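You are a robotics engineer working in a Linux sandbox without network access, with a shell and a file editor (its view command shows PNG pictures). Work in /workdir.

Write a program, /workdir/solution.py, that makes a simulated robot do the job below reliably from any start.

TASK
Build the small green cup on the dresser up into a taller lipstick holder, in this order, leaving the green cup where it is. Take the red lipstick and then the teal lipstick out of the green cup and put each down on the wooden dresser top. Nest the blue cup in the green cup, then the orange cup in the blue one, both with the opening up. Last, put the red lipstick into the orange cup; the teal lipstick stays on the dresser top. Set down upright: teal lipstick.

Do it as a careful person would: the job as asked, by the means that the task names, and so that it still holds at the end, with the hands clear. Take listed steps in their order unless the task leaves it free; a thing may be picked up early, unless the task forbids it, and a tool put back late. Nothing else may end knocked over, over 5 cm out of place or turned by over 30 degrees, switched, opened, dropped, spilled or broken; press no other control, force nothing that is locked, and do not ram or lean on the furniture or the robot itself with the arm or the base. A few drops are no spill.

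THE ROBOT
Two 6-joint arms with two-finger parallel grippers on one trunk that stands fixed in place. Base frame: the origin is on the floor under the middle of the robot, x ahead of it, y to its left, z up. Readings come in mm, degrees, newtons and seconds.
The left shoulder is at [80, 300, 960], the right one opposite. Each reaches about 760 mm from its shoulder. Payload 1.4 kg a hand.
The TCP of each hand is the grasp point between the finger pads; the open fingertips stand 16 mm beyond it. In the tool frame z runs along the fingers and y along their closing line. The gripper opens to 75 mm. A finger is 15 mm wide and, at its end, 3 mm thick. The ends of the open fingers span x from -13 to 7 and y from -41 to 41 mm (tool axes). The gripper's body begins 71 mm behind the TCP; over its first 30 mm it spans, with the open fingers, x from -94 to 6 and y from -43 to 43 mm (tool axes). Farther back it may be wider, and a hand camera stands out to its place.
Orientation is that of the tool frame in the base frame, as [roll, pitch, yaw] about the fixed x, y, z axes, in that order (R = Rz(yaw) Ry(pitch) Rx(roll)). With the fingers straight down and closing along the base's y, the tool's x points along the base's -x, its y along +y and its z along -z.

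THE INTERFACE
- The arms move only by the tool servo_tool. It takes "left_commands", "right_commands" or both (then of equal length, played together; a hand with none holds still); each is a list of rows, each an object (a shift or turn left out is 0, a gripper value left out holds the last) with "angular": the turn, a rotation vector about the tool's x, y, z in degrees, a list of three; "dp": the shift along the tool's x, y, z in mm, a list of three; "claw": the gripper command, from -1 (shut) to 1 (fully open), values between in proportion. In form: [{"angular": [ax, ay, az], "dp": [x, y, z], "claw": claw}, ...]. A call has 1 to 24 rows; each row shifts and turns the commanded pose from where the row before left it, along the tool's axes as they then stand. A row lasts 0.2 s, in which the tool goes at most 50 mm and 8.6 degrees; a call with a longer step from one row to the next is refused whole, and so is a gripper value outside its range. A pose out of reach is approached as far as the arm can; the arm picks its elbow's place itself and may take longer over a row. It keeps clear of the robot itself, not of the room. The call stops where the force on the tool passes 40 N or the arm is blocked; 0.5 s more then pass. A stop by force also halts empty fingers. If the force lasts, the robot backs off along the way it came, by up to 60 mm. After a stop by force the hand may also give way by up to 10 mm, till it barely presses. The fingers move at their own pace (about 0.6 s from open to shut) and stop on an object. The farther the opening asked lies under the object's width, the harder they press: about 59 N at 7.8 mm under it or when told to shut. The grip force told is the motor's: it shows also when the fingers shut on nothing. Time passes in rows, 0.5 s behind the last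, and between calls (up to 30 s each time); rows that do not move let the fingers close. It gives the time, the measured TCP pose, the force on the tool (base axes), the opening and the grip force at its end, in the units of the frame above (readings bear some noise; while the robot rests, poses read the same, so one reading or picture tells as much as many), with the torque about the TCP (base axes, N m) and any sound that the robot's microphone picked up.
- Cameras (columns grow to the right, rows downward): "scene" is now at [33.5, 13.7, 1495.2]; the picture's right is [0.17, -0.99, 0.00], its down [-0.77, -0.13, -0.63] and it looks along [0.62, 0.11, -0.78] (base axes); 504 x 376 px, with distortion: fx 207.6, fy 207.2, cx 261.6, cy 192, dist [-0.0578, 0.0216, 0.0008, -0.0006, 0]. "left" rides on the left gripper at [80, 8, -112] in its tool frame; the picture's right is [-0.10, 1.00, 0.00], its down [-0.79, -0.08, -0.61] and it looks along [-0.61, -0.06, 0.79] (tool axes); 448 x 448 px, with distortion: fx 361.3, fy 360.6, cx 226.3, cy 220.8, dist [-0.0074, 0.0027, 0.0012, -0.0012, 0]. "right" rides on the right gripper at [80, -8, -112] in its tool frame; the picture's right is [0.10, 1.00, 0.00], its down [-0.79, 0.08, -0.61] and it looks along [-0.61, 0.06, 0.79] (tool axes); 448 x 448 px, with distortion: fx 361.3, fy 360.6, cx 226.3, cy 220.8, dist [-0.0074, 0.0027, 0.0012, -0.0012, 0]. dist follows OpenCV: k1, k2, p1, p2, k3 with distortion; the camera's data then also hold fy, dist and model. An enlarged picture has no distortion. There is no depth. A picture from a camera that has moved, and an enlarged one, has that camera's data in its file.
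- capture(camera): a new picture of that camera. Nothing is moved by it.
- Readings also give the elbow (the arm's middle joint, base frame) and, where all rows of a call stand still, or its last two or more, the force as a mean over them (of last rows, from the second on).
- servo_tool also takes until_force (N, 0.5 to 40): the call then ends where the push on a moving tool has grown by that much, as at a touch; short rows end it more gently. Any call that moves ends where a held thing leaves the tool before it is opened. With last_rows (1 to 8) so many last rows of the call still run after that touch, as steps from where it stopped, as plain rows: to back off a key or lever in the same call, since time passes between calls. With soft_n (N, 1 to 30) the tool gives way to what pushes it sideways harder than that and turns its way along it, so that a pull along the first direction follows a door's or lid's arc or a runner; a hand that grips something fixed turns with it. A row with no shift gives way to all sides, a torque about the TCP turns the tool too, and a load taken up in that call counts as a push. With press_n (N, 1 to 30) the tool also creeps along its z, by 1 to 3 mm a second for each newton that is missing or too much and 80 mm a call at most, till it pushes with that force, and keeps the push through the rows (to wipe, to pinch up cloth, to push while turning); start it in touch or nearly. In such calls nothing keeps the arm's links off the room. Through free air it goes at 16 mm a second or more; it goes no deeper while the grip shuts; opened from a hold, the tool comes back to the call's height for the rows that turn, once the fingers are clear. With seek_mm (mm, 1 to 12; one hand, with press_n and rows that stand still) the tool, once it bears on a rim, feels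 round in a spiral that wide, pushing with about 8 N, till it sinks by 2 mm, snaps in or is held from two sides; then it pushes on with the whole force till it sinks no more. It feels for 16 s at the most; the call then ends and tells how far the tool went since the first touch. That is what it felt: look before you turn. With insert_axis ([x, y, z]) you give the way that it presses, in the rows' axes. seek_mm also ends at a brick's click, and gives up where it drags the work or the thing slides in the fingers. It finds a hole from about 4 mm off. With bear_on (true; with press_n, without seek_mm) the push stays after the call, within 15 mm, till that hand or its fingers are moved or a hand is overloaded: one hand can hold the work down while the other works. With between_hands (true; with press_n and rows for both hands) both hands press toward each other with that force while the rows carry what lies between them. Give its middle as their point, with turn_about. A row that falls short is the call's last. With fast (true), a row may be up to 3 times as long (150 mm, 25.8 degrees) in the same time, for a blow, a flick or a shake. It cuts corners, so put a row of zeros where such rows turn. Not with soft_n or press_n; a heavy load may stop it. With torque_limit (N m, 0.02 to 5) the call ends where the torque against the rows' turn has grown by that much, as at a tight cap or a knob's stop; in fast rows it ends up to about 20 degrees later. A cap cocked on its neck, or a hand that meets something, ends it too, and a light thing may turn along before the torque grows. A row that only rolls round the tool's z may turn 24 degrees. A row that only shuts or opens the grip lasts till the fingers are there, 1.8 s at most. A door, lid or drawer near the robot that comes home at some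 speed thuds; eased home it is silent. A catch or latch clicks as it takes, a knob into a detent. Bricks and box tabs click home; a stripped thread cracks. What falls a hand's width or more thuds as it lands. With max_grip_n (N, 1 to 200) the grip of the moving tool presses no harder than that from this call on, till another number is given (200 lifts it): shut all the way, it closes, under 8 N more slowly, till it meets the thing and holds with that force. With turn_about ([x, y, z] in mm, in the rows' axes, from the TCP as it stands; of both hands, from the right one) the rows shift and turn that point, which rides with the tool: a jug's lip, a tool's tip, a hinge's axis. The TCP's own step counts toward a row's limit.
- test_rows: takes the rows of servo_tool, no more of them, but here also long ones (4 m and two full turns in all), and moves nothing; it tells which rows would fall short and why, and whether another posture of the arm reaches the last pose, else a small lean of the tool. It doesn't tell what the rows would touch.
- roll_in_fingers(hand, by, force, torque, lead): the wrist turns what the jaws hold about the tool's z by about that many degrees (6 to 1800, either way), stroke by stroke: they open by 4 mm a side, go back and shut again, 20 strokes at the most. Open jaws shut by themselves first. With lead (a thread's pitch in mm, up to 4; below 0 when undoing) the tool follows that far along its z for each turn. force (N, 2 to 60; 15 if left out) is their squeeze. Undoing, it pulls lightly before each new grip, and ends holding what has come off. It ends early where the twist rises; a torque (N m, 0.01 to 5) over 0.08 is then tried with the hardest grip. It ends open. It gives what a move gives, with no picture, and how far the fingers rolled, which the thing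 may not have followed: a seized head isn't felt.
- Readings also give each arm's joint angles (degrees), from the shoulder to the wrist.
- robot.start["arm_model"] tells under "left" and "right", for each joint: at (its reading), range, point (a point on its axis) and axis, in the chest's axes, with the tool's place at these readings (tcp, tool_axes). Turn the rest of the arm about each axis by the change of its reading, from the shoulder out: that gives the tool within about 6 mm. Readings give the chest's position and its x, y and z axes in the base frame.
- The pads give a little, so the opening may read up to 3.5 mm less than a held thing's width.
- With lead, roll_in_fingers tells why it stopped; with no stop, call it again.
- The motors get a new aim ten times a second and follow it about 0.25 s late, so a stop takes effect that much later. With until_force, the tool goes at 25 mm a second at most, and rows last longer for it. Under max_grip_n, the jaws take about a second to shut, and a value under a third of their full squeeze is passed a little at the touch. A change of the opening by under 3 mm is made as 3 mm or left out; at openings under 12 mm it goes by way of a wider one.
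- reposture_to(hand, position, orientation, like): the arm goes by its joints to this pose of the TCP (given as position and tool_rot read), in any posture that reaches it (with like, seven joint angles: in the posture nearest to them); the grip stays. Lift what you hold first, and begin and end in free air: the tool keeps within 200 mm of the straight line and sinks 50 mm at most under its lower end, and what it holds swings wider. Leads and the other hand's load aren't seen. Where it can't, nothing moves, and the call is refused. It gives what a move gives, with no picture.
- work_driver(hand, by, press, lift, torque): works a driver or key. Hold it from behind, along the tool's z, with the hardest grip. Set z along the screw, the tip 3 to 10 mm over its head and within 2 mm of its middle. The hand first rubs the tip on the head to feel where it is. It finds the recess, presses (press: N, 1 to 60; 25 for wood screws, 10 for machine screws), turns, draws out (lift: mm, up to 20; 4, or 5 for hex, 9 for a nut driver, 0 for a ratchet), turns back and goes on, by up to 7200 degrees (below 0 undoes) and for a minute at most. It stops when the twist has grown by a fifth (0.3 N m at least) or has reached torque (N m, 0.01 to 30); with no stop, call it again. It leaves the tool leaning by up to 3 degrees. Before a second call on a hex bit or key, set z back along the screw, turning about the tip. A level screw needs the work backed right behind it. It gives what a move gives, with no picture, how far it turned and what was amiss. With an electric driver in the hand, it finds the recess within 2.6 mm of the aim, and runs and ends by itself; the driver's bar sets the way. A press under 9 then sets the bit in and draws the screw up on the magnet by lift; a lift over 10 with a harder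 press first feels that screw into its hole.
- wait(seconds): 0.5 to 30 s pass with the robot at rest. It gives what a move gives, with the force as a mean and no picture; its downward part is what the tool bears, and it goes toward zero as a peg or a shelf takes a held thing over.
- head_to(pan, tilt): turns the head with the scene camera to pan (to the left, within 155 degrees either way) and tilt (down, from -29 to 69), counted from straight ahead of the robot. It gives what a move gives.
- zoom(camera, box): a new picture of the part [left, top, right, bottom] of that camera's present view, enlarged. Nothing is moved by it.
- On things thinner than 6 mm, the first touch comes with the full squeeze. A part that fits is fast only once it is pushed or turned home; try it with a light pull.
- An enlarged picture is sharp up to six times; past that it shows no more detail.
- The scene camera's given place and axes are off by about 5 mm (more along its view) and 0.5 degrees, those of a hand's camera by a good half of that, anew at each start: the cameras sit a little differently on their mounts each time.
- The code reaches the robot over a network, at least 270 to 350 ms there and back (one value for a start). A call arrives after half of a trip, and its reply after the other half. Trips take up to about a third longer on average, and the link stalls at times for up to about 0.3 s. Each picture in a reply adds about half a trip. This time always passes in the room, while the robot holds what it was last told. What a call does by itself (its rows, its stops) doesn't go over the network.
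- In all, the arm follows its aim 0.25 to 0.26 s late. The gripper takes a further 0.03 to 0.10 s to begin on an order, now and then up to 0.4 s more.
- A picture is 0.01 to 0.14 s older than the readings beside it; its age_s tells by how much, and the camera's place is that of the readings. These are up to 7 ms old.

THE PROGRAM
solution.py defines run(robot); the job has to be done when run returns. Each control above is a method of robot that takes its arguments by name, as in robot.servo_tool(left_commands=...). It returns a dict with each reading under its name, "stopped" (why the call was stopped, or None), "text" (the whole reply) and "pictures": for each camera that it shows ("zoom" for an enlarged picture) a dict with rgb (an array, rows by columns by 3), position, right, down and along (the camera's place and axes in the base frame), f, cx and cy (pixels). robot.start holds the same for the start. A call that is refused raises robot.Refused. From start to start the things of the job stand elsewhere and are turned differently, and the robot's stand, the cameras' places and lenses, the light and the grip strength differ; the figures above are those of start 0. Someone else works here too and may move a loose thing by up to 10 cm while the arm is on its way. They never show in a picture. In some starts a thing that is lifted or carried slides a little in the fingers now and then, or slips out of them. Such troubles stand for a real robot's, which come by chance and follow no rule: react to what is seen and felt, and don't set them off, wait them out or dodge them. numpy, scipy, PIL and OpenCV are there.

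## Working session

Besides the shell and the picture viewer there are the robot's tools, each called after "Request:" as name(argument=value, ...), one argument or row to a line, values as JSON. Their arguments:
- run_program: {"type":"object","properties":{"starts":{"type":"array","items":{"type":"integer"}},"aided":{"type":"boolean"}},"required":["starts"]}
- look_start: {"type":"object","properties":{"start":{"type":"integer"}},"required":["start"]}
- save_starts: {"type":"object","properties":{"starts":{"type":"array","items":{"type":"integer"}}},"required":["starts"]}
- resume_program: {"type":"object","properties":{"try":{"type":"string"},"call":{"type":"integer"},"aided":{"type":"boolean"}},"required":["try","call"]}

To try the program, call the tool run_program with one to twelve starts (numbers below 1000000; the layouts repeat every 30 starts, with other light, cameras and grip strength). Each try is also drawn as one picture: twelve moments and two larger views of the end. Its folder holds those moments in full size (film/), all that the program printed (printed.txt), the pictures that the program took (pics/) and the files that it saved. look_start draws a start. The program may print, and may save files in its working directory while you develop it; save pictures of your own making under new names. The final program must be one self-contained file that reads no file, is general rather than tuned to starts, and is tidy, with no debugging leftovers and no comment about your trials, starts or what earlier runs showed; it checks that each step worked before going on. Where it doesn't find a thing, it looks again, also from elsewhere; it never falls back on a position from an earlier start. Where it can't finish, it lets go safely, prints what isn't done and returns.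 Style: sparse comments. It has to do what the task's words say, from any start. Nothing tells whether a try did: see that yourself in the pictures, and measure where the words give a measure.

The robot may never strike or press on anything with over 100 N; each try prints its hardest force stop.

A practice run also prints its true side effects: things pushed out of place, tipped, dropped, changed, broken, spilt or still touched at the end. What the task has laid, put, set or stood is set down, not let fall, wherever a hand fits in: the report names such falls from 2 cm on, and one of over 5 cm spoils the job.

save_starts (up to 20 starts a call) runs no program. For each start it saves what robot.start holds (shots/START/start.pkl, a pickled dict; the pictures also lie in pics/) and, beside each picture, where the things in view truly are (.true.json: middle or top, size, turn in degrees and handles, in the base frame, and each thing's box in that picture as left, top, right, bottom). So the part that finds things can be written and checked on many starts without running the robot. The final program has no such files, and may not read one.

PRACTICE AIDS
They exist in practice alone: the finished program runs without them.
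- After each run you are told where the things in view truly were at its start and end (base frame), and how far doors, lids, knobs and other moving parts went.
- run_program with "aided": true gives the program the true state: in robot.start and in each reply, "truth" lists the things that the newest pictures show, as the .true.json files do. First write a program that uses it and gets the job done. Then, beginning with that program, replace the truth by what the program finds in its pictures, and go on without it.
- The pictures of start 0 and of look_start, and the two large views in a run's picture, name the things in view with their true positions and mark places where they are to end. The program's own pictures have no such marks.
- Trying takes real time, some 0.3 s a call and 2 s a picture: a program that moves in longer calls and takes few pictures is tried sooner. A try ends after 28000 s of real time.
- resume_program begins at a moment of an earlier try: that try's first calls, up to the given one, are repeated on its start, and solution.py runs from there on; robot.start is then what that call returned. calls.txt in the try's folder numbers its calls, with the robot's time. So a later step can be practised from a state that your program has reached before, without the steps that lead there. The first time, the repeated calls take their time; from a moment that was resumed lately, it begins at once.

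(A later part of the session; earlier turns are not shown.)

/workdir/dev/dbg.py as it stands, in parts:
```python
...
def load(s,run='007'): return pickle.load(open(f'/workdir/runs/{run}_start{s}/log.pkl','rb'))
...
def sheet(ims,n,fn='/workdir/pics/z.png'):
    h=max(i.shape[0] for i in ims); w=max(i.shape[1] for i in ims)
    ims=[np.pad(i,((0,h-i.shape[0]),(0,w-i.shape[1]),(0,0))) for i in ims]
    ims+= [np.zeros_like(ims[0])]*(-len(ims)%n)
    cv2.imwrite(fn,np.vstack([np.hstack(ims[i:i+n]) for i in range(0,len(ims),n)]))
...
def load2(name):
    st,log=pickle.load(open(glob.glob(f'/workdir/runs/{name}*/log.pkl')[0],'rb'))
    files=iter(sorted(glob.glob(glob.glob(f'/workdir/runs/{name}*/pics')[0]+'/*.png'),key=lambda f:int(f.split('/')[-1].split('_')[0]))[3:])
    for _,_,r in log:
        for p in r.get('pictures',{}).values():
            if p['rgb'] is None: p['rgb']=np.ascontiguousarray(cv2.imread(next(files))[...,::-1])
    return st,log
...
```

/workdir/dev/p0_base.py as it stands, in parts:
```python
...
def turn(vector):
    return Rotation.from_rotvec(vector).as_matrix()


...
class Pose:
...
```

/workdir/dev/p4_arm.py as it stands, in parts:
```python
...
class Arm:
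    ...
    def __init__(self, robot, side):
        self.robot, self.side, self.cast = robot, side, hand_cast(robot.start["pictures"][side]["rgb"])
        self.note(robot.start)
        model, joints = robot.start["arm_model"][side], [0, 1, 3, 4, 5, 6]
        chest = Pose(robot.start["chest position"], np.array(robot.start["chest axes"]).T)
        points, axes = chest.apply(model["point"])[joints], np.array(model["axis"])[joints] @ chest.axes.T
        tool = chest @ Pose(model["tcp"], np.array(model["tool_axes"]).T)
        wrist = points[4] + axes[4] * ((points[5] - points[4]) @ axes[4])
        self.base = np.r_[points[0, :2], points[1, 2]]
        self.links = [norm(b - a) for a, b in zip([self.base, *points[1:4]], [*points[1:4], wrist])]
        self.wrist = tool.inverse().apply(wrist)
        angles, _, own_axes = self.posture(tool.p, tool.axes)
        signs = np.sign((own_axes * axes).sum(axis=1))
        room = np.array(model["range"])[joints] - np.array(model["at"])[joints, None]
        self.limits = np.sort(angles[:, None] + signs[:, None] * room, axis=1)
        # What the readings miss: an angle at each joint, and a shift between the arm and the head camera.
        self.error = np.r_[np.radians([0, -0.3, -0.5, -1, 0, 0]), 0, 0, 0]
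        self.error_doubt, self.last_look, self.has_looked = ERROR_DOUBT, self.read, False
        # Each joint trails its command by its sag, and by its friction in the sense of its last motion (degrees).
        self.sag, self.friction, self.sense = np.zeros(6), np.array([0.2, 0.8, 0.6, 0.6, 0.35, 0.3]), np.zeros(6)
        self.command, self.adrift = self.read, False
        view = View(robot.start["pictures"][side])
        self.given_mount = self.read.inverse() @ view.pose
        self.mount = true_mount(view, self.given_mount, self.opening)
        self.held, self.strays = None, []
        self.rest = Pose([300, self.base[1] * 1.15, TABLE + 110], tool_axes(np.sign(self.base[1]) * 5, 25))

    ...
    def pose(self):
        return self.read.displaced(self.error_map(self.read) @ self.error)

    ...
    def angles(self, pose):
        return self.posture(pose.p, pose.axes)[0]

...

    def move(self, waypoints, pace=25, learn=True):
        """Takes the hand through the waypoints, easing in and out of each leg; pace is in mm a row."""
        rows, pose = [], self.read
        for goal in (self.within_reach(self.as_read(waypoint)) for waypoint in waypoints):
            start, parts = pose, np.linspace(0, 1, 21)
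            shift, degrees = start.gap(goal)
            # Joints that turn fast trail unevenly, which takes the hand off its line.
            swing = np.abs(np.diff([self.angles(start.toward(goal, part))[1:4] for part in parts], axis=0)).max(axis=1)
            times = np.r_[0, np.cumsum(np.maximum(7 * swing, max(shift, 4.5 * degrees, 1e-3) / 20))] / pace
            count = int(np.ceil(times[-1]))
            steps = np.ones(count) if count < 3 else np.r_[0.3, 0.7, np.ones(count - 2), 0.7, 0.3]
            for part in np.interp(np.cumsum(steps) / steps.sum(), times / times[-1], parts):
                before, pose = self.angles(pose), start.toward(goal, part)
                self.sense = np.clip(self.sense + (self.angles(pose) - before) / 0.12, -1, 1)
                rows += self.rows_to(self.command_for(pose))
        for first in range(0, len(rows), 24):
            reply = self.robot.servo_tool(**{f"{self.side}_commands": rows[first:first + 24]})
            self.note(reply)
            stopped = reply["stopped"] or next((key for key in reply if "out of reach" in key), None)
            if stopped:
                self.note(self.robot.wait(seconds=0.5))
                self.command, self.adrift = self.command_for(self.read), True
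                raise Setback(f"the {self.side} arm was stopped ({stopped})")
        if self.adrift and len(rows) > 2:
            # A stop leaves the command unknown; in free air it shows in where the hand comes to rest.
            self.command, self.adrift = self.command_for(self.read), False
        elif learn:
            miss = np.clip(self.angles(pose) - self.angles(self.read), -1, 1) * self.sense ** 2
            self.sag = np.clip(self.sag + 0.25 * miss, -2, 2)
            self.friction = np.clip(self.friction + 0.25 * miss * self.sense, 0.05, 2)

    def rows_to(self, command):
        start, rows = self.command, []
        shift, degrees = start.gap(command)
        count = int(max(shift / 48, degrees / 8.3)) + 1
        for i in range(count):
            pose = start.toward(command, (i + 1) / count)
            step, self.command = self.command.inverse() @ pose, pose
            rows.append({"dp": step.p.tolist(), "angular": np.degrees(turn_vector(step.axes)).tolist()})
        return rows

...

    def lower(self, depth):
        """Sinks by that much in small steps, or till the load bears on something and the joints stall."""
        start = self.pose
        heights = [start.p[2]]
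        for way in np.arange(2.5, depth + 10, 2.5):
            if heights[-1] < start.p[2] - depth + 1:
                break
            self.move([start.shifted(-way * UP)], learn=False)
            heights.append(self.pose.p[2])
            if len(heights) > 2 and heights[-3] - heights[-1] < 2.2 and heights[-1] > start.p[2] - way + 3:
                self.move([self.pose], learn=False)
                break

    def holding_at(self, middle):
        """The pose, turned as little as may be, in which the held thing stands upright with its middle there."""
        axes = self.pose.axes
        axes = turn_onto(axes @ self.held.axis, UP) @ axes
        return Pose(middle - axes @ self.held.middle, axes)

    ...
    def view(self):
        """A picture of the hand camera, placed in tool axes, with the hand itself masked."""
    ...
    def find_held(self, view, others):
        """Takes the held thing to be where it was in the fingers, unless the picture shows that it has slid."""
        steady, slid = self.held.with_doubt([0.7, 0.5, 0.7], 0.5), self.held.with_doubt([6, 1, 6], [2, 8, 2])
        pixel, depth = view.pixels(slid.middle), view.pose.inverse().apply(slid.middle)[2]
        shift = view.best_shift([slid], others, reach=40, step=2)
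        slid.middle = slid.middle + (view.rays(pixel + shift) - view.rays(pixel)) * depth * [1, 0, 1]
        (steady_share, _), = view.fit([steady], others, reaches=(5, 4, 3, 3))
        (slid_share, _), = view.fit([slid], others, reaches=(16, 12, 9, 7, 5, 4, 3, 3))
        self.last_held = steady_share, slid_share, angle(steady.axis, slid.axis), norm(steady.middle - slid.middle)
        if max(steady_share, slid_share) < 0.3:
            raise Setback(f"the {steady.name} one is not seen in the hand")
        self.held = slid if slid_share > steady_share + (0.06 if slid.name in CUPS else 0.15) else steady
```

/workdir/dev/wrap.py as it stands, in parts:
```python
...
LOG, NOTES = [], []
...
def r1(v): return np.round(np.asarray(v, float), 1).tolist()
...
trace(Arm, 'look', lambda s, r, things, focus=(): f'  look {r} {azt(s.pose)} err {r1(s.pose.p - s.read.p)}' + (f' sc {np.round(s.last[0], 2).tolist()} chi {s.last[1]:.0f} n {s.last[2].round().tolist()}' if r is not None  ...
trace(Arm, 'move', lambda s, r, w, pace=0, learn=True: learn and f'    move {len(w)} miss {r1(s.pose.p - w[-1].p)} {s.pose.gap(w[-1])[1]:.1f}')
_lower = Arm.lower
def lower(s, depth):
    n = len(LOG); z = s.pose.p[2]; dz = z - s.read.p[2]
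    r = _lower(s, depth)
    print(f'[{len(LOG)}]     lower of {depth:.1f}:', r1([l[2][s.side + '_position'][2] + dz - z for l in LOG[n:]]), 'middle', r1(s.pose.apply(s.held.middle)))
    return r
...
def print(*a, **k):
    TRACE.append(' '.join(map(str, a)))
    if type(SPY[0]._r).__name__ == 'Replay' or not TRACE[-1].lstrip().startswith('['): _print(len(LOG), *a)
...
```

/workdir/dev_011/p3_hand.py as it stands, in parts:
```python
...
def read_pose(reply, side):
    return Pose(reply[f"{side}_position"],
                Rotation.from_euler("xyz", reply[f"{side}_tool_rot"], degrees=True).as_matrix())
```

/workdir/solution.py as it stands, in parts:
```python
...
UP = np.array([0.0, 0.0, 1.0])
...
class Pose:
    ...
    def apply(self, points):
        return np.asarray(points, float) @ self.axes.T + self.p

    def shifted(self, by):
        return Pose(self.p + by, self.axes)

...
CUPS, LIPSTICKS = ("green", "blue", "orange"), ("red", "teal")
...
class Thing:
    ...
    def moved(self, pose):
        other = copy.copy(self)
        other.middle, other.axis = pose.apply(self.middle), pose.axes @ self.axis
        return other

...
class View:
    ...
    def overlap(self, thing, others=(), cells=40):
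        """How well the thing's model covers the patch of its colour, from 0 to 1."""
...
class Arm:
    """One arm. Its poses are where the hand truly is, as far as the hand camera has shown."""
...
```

View /workdir/pics/z.png

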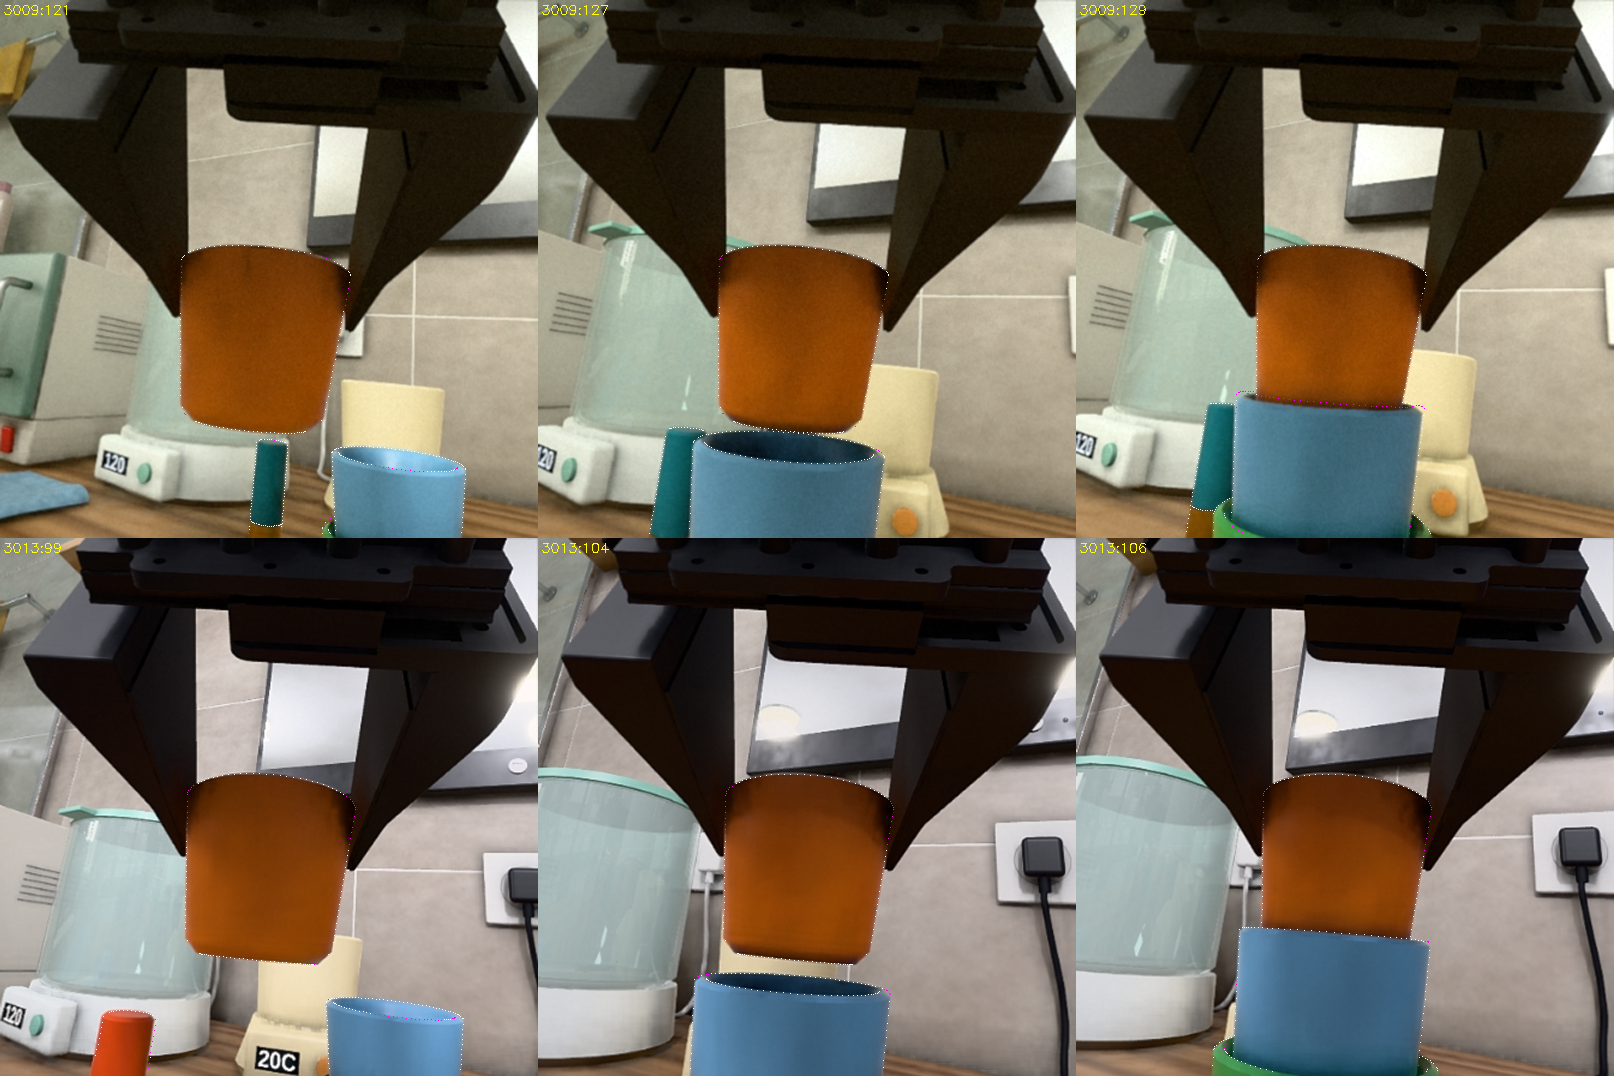

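```bash
cd /workdir/dev; cat > t40.py <<'E'
# commanded against read joint angles, call by call
from dbg import *
np.set_printoptions(precision=2,suppress=True,linewidth=200,floatmode='fixed')
def cmds(st,log,side):
    cmd=read_pose(st,side); out={}
    for n,(name,kw,r) in enumerate(log,1):
        if name=='servo_tool' and side+'_commands' in kw:
            for row in kw[side+'_commands']: cmd=cmd@Pose(row.get('dp',[0,0,0]),turn(np.radians(row.get('angular',[0,0,0]))))
            out[n]=cmd
    return out
class R: pass
if __name__=='__main__':
  for a in sys.argv[1:]:
    run,side,ns=a.split(':'); st,log=pickle.load(open(f'/workdir/runs/{run}/log.pkl','rb')); R.start=st; arm=Arm(R,side); C=cmds(st,log,side)
    lo,hi=map(int,ns.split('-')); print(a); prev=None
    for n in range(lo,hi+1):
        if n in C:
            r=log[n-1][2]; P=read_pose(r,side); q=arm.angles(P)
            print(n,'cmd z %.1f read z %.1f'%(C[n].p[2],P.p[2]),'cmd-read',(arm.angles(C[n])-q)[:4],'dq',(q-prev)[:4] if prev is not None else '', 'F',np.array(r[side+'_force']),'T',np.array(r[side+'_torque'])); prev=q
E
python3 t40.py 014_start3009:right:122-134 014_start3009:right:182-190 014_start3009:right:316-326 014_start3013:right:101-111 014_start6004:right:97-104 014_start6015:right:108-120
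```

```text
014_start3009:right:122-134
122 cmd z 971.2 read z 980.7 cmd-read [-0.11 -0.44 -1.04  0.99] dq  F [0.80 0.70 2.00] T [ 0.01  0.09 -0.04]
123 cmd z 958.6 read z 967.0 cmd-read [-0.11 -0.57 -0.59  0.71] dq [ 0.01 -0.24 -2.63  2.77] F [0.20 0.70 1.90] T [-0.02  0.08 -0.03]
125 cmd z 964.9 read z 965.8 cmd-read [-0.20 -0.23  0.10  0.25] dq [-0.23 -0.12  0.25 -0.53] F [-5.40 -2.60 -0.90] T [ 0.06  0.00 -0.05]
126 cmd z 978.7 read z 969.5 cmd-read [-0.11  1.18 -0.86  0.84] dq [-0.13  0.14  0.14  0.32] F [11.60  7.00  0.80] T [-0.04  0.10 -0.13]
128 cmd z 942.2 read z 953.3 cmd-read [-0.11 -0.80 -0.22 -0.14] dq [-0.07 -0.07 -4.33  5.29] F [1.40 0.60 3.10] T [-0.05  0.05 -0.05]
130 cmd z 941.8 read z 952.6 cmd-read [-0.13 -0.30 -1.20  0.53] dq [ 0.10 -0.03 -0.27  0.50] F [1.50 1.70 3.00] T [-0.03  0.08 -0.01]
131 cmd z 951.0 read z 952.7 cmd-read [-0.11  0.61 -1.20  0.28] dq [-0.02  0.03 -0.36  0.73] F [4.20 2.90 0.50] T [-0.01 -0.08 -0.03]
132 cmd z 955.4 read z 952.4 cmd-read [-0.10  0.54 -0.52  0.30] dq [-0.02 -0.05  0.02  0.03] F [-5.30 -2.90 -0.70] T [ 0.03 -0.05  0.00]
134 cmd z 1000.3 read z 982.6 cmd-read [-0.08  1.57 -0.00  0.11] dq [-0.02  0.94  5.55 -6.79] F [-0.70  0.40 -3.40] T [ 0.07 -0.05  0.02]
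014_start3009:right:182-190
182 cmd z 874.0 read z 883.9 cmd-read [ 0.19 -0.70 -0.77  1.13] dq  F [ 0.00 -0.80  2.30] T [0.00 0.06 0.01]
184 cmd z 871.7 read z 878.7 cmd-read [ 0.18 -0.35 -1.00  1.31] dq [ 0.04 -0.03 -0.95  0.68] F [0.40 0.10 2.50] T [-0.02  0.12  0.03]
185 cmd z 875.0 read z 879.9 cmd-read [ 0.17 -0.19 -0.96  1.30] dq [ 0.01  0.12 -0.21  0.40] F [ 3.30  3.30 -0.10] T [-0.02  0.09  0.02]
186 cmd z 866.7 read z 876.3 cmd-read [ 0.09 -0.52 -0.77  0.64] dq [ 0.07 -0.45 -0.28  1.03] F [-1.00 -1.40 -0.30] T [0.08 0.00 0.04]
187 cmd z 861.7 read z 875.6 cmd-read [ 0.03 -0.81 -0.56 -0.06] dq [-0.06  0.03 -0.32  0.39] F [-0.40 -0.40  2.70] T [-0.07  0.06  0.03]
188 cmd z 861.9 read z 875.4 cmd-read [ 0.06 -1.00 -0.18 -0.18] dq [-0.05 -0.06  0.08 -0.03] F [-3.30 -3.00  2.10] T [-0.10  0.04 -0.03]
189 cmd z 865.8 read z 875.3 cmd-read [ 0.01 -0.61 -0.39  0.14] dq [ 0.01 -0.04  0.14 -0.20] F [-7.80 -6.00  1.20] T [ 0.06 -0.07 -0.02]
190 cmd z 865.8 read z 875.5 cmd-read [-0.03 -0.62 -0.33 -0.01] dq [ 0.03  0.01 -0.06  0.15] F [-4.70 -4.10  1.30] T [ 0.04 -0.06  0.01]
014_start3009:right:316-326
316 cmd z 965.5 read z 966.7 cmd-read [-0.24  0.56 -1.71  1.73] dq  F [3.70 1.60 0.90] T [-0.07  0.01 -0.04]
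318 cmd z 937.8 read z 951.2 cmd-read [-0.27 -0.61 -1.46  1.37] dq [-0.04 -0.31 -3.48  4.40] F [0.40 0.30 2.80] T [-0.05  0.09 -0.07]
320 cmd z 937.6 read z 950.0 cmd-read [-0.18 -0.17 -1.64  0.67] dq [-0.02  0.02 -0.96  1.74] F [-1.90 -1.20  3.10] T [-0.06  0.07  0.06]
321 cmd z 937.3 read z 943.8 cmd-read [-0.07  0.33 -1.07 -0.53] dq [-0.03  0.08 -0.93  0.05] F [ 6.30  3.80 -0.20] T [-0.05 -0.08 -0.01]
322 cmd z 935.5 read z 943.1 cmd-read [-0.03 -0.19 -0.79  0.16] dq [ 0.08 -0.12  0.06  0.06] F [-0.70 -0.50  1.00] T [-0.07  0.00  0.02]
323 cmd z 930.2 read z 942.6 cmd-read [-0.04 -0.58 -1.21  0.94] dq [ 0.02  0.03 -0.57  1.03] F [-2.10 -1.50  1.60] T [-0.01 -0.05  0.05]
324 cmd z 924.9 read z 942.6 cmd-read [-0.10 -0.78 -1.27  0.21] dq [ 0.03  0.04 -0.24  0.40] F [4.90 2.20 2.00] T [-0.04  0.12 -0.02]
325 cmd z 928.7 read z 942.5 cmd-read [-0.09 -0.47 -1.01 -0.22] dq [ 0.04  0.03 -0.48  0.95] F [5.00 2.90 2.00] T [ 0.00  0.01 -0.01]
326 cmd z 928.7 read z 941.0 cmd-read [-0.06 -0.47 -0.99  0.16] dq [-0.03 -0.01 -0.02 -0.37] F [-0.20 -0.60  1.50] T [ 0.07 -0.06  0.01]
014_start3013:right:101-111
101 cmd z 974.3 read z 983.6 cmd-read [-0.03 -0.67 -0.47  0.61] dq  F [0.20 0.70 2.70] T [ 0.00  0.08 -0.04]
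103 cmd z 978.8 read z 982.8 cmd-read [ 0.06 -0.65  0.19  0.52] dq [-0.05 -0.33  0.49 -0.26] F [-12.80  -5.50  -1.60] T [ 0.04 -0.09 -0.07]
105 cmd z 953.7 read z 968.2 cmd-read [ 0.07 -0.97 -0.44  0.09] dq [ 0.08 -0.66 -2.96  4.52] F [5.10 2.50 2.60] T [-0.02  0.14  0.00]
107 cmd z 953.4 read z 967.7 cmd-read [ 0.07 -0.64 -1.36  1.09] dq [-0.02 -0.03 -0.15  0.28] F [ 1.20 -0.40  2.10] T [-0.02  0.08 -0.03]
108 cmd z 952.2 read z 967.2 cmd-read [ 0.03 -0.69 -0.41 -1.01] dq [ 0.07  0.01 -1.27  2.56] F [2.90 1.60 2.60] T [0.01 0.05 0.00]
109 cmd z 956.7 read z 966.3 cmd-read [ 0.04 -0.67 -0.18 -0.09] dq [ 0.03 -0.03 -0.25  0.37] F [-2.50 -1.00  0.40] T [ 0.00  0.01 -0.01]
111 cmd z 1009.6 read z 991.2 cmd-read [ 0.10  1.25  0.61 -0.28] dq [-0.05  1.13  4.34 -6.17] F [-0.10 -0.10 -3.10] T [ 0.04 -0.07  0.02]
014_start6004:right:97-104
97 cmd z 971.1 read z 979.7 cmd-read [-0.05 -0.60 -0.56  0.68] dq  F [-4.70 -2.20  0.80] T [-0.09  0.04 -0.04]
99 cmd z 951.4 read z 960.0 cmd-read [-0.21 -0.59 -0.78  1.10] dq [-0.08 -0.94 -2.98  3.95] F [-0.30  0.00  1.60] T [-0.09  0.05 -0.01]
101 cmd z 948.7 read z 956.2 cmd-read [-0.17 -0.59 -0.33  0.43] dq [-0.01 -0.14 -0.65  0.79] F [0.80 0.90 1.70] T [-0.09  0.03 -0.01]
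102 cmd z 946.2 read z 955.5 cmd-read [-0.14 -0.61 -0.71  0.84] dq [-0.03 -0.14  0.08  0.06] F [ 0.30 -0.30  2.10] T [-0.08  0.04 -0.01]
103 cmd z 943.7 read z 951.5 cmd-read [-0.14 -0.53 -0.59  0.72] dq [ 0.01 -0.25 -0.42  0.58] F [0.50 0.80 1.90] T [-0.09  0.04 -0.05]
104 cmd z 943.7 read z 951.4 cmd-read [-0.17 -0.52 -0.58  0.73] dq [ 0.03 -0.01 -0.00 -0.01] F [ 0.20 -0.40  1.70] T [-0.07  0.03 -0.02]
014_start6015:right:108-120
108 cmd z 997.8 read z 986.8 cmd-read [-0.07  1.00 -0.16  0.33] dq  F [6.60 5.40 1.80] T [ 0.00  0.07 -0.01]
110 cmd z 998.7 read z 989.3 cmd-read [-0.26  1.25 -0.67  0.26] dq [-0.26  0.41 -0.10 -0.39] F [5.40 4.00 0.00] T [ 0.05  0.00 -0.07]
111 cmd z 1000.9 read z 989.8 cmd-read [-0.24  0.95  0.02  0.15] dq [-0.06  0.43 -0.85  0.69] F [ 0.80  1.20 -1.40] T [ 0.05 -0.04 -0.03]
113 cmd z 962.1 read z 971.7 cmd-read [-0.21 -0.89 -0.21  0.54] dq [-0.09 -0.19 -3.80  3.99] F [ 1.00 -0.20  0.80] T [-0.09  0.06 -0.01]
115 cmd z 958.9 read z 968.3 cmd-read [-0.19 -0.83 -0.27  0.53] dq [-0.07 -0.03 -0.66  0.58] F [3.30 3.40 2.70] T [-0.11  0.10 -0.02]
116 cmd z 956.4 read z 966.2 cmd-read [-0.17 -0.74 -0.60  0.88] dq [ 0.06 -0.17 -0.10  0.16] F [-2.10 -0.80  0.40] T [-0.02  0.09  0.00]
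117 cmd z 953.9 read z 965.6 cmd-read [-0.19 -0.76 -0.77  0.77] dq [-0.03 -0.07 -0.24  0.62] F [0.10 0.70 2.40] T [-0.06  0.06 -0.02]
118 cmd z 951.4 read z 965.3 cmd-read [-0.15 -0.81 -1.02  0.87] dq [-0.01 -0.04 -0.16  0.40] F [0.30 0.40 1.70] T [-0.04  0.10 -0.02]
119 cmd z 956.0 read z 965.4 cmd-read [-0.15 -0.88 -0.06  0.23] dq [-0.02  0.07 -0.17  0.20] F [-1.60  0.40  0.50] T [-0.02  0.05 -0.02]
120 cmd z 956.0 read z 965.1 cmd-read [-0.18 -0.83 -0.15  0.37] dq [ 0.03 -0.05  0.10 -0.14] F [-2.30 -2.30  0.70] T [0.02 0.01 0.05]
```

```bash
cd /workdir/dev; ls ../runs/014_start6001 ../runs/014_start6001/film | head -40; python3 - <<'E'
from dbg import *
st,_=pickle.load(open('/workdir/runs/014_start6001/log.pkl','rb')); print(st['arm_model']['left']['range'], st['arm_model']['left']['at'])
ims=[]
for d in sorted(glob.glob('/workdir/runs/01[234]*/log.pkl')):
    name=d.split('/')[-2]
    try: st,log=load2(name)
    except Exception as e: print(name,e); continue
    Z=[l for l in log if l[0]=='zoom']; Z=[l for l in Z if l[1]['box']==Z[0][1]['box']]
    a,b=(cv2.GaussianBlur(z[2]['pictures']['zoom']['rgb'].astype(np.float32),(0,0),1.2) for z in (Z[0],Z[-1]))
    b*=a.mean()/b.mean()
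    m=np.abs(a-b).max(-1)>30
    im=(a[...,::-1]*0.7).astype(np.uint8); im[m]=(0,255,255)
    h=im.shape[0]; im=cv2.resize(im[h//5:-h//4],(266,110),interpolation=cv2.INTER_AREA); cv2.putText(im,name[9:],(3,14),0,0.5,(255,255,255),1); ims.append(im)
sheet(ims,6)
E
```

```text
../runs/014_start6001:
calls.txt
film
film.png
log.pkl
looks.pkl
pics
printed.txt
solution.py
trace.txt

../runs/014_start6001/film:
00_0s.png
01_21s.png
02_41s.png
03_60s.png
04_82s.png
05_103s.png
06_118s.png
07_140s.png
08_165s.png
09_194s.png
10_231s.png
11_272s.png
[[-148.0, 173.0], [-88.0, 118.0], [0.0, 0.0], [2.0, 175.0], [-88.0, 88.0], [2.0, 178.0], [-118.0, 118.0]] [-0.27, 26.54, 0.0, 92.78, 61.45, 90.37, -0.22]
```

View /workdir/pics/z.png

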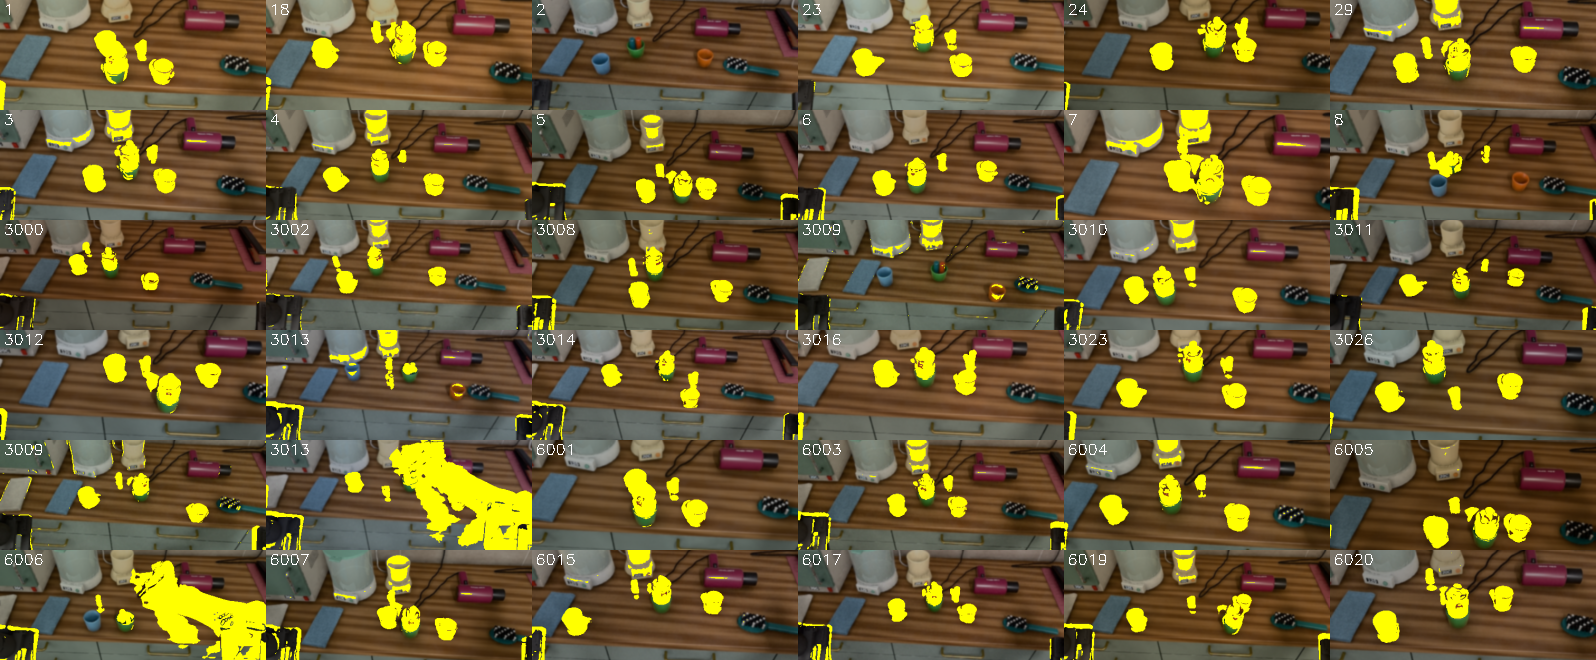

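```bash
cd /workdir/dev; python3 - <<'E'
s=open('p4_arm.py').read()
old=s[s.index("        for first in range(0, len(rows), 24):"):s.index("        if self.adrift and len(rows) > 2:")]
s=s.replace(old,"        self.play(rows)\n")
s=s.replace('''    def rows_to(self, command):''','''    def play(self, rows):
'''+old+'''
    def rows_to(self, command):''')
old=s[s.index("    def lower(self, depth):"):s.index("    def holding_at(self, middle):")]
s=s.replace(old,'''    def lower(self, depth):
        """Sinks by that much in small steps, or till the load bears on something and the joints stall."""
        heights = [self.pose.p[2]]
        while heights[-1] > heights[0] - depth + 1:
            self.play(self.rows_to(self.command.shifted(-3 * UP)))
            heights.append(self.pose.p[2])
            if len(heights) > 4 and heights[-5] - heights[-1] < 2:
                self.play(self.rows_to(self.command.shifted(9 * UP)))
                break

''')
s=s.replace("def move(self, waypoints, pace=25, learn=True):","def move(self, waypoints, pace=25):").replace("        elif learn:\n","        else:\n")
s=s.replace('''        self.held = slid if slid_share > steady_share + (0.06 if slid.name in CUPS else 0.15) else steady
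''','''        clearer = slid_share > steady_share + (0.06 if slid.name in CUPS else 0.15)
        self.held = slid if clearer and view.overlap(slid, others) > view.overlap(steady, others) - 0.05 else steady
''')
open('p4_arm.py','w').write(s)
s=open('wrap.py').read()
s=s.replace("lambda s, r, w, pace=0, learn=True: learn and f'","lambda s, r, w, pace=0: f'")
s=s.replace("'middle', r1(s.pose.apply(s.held.middle)))","'middle', r1(s.pose.apply(s.held.middle)), 'side', r1((s.pose.apply(s.held.middle) - m0)[:2]), 'lean %.1f' % s.held.moved(s.pose).lean, 'Fz', [l[2][s.side + '_force'][2] for l in LOG[n:]])").replace("dz = z - s.read.p[2]","dz = z - s.read.p[2]; m0 = s.pose.apply(s.held.middle)")
open('wrap.py','w').write(s)
E
cat t33.py; cat mk.sh; bash mk.sh; cp ../solution.py sol_015.py
```

```text
# things that moved between surveys without having been carried
import re,sys,glob,numpy as np
for f in sorted(glob.glob('/workdir/runs/'+sys.argv[1]+'*/trace.txt')):
    prev={}; out=[]; low=1; n=0
    for line in open(f):
        if '] survey' in line:
            now={m[0]:(m[1],np.array(eval(m[2])),float(m[3]),float(m[4])) for m in re.findall(r'(\w+):(\w+)(\[.*?\])/(\d+)/([\d.]+)',line)}
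                low=min(low,v[3])
                if k in prev and np.linalg.norm((v[1]-prev[k])[:2])>5: out.append(f"{line.split()[0]}{k} {(v[1]-prev[k]).round().tolist()} lean {v[2]:.0f}")
            prev={k:v[1] for k,v in now.items()}; last=now
        m=re.search(r'took (\w+)',line)
        if m: took=m[1]; n+=1
        m=re.search(r'let go at (\[.*?\])',line)
        if m: prev[took]=np.array(eval(m[1]))
        if 'Looking again' in line or 'Not done' in line or 'Error' in line: out.append(line.strip()[:90])
    print(f.split('/')[-2][4:],n,f'low {low:.2f}',' '.join(f'{k[0]}<{v[0][0]}/{v[2]:.0f}' for k,v in last.items()),out[:9])
#!/bin/bash
cd /workdir/dev
if [ "$1" = final ]; then cat p[0-9]_*.py > ../solution.py; else cat p[0-9]_*.py wrap.py > ../solution.py; fi
python3 -m py_compile ../solution.py && wc -l ../solution.py
1487 ../solution.py
```

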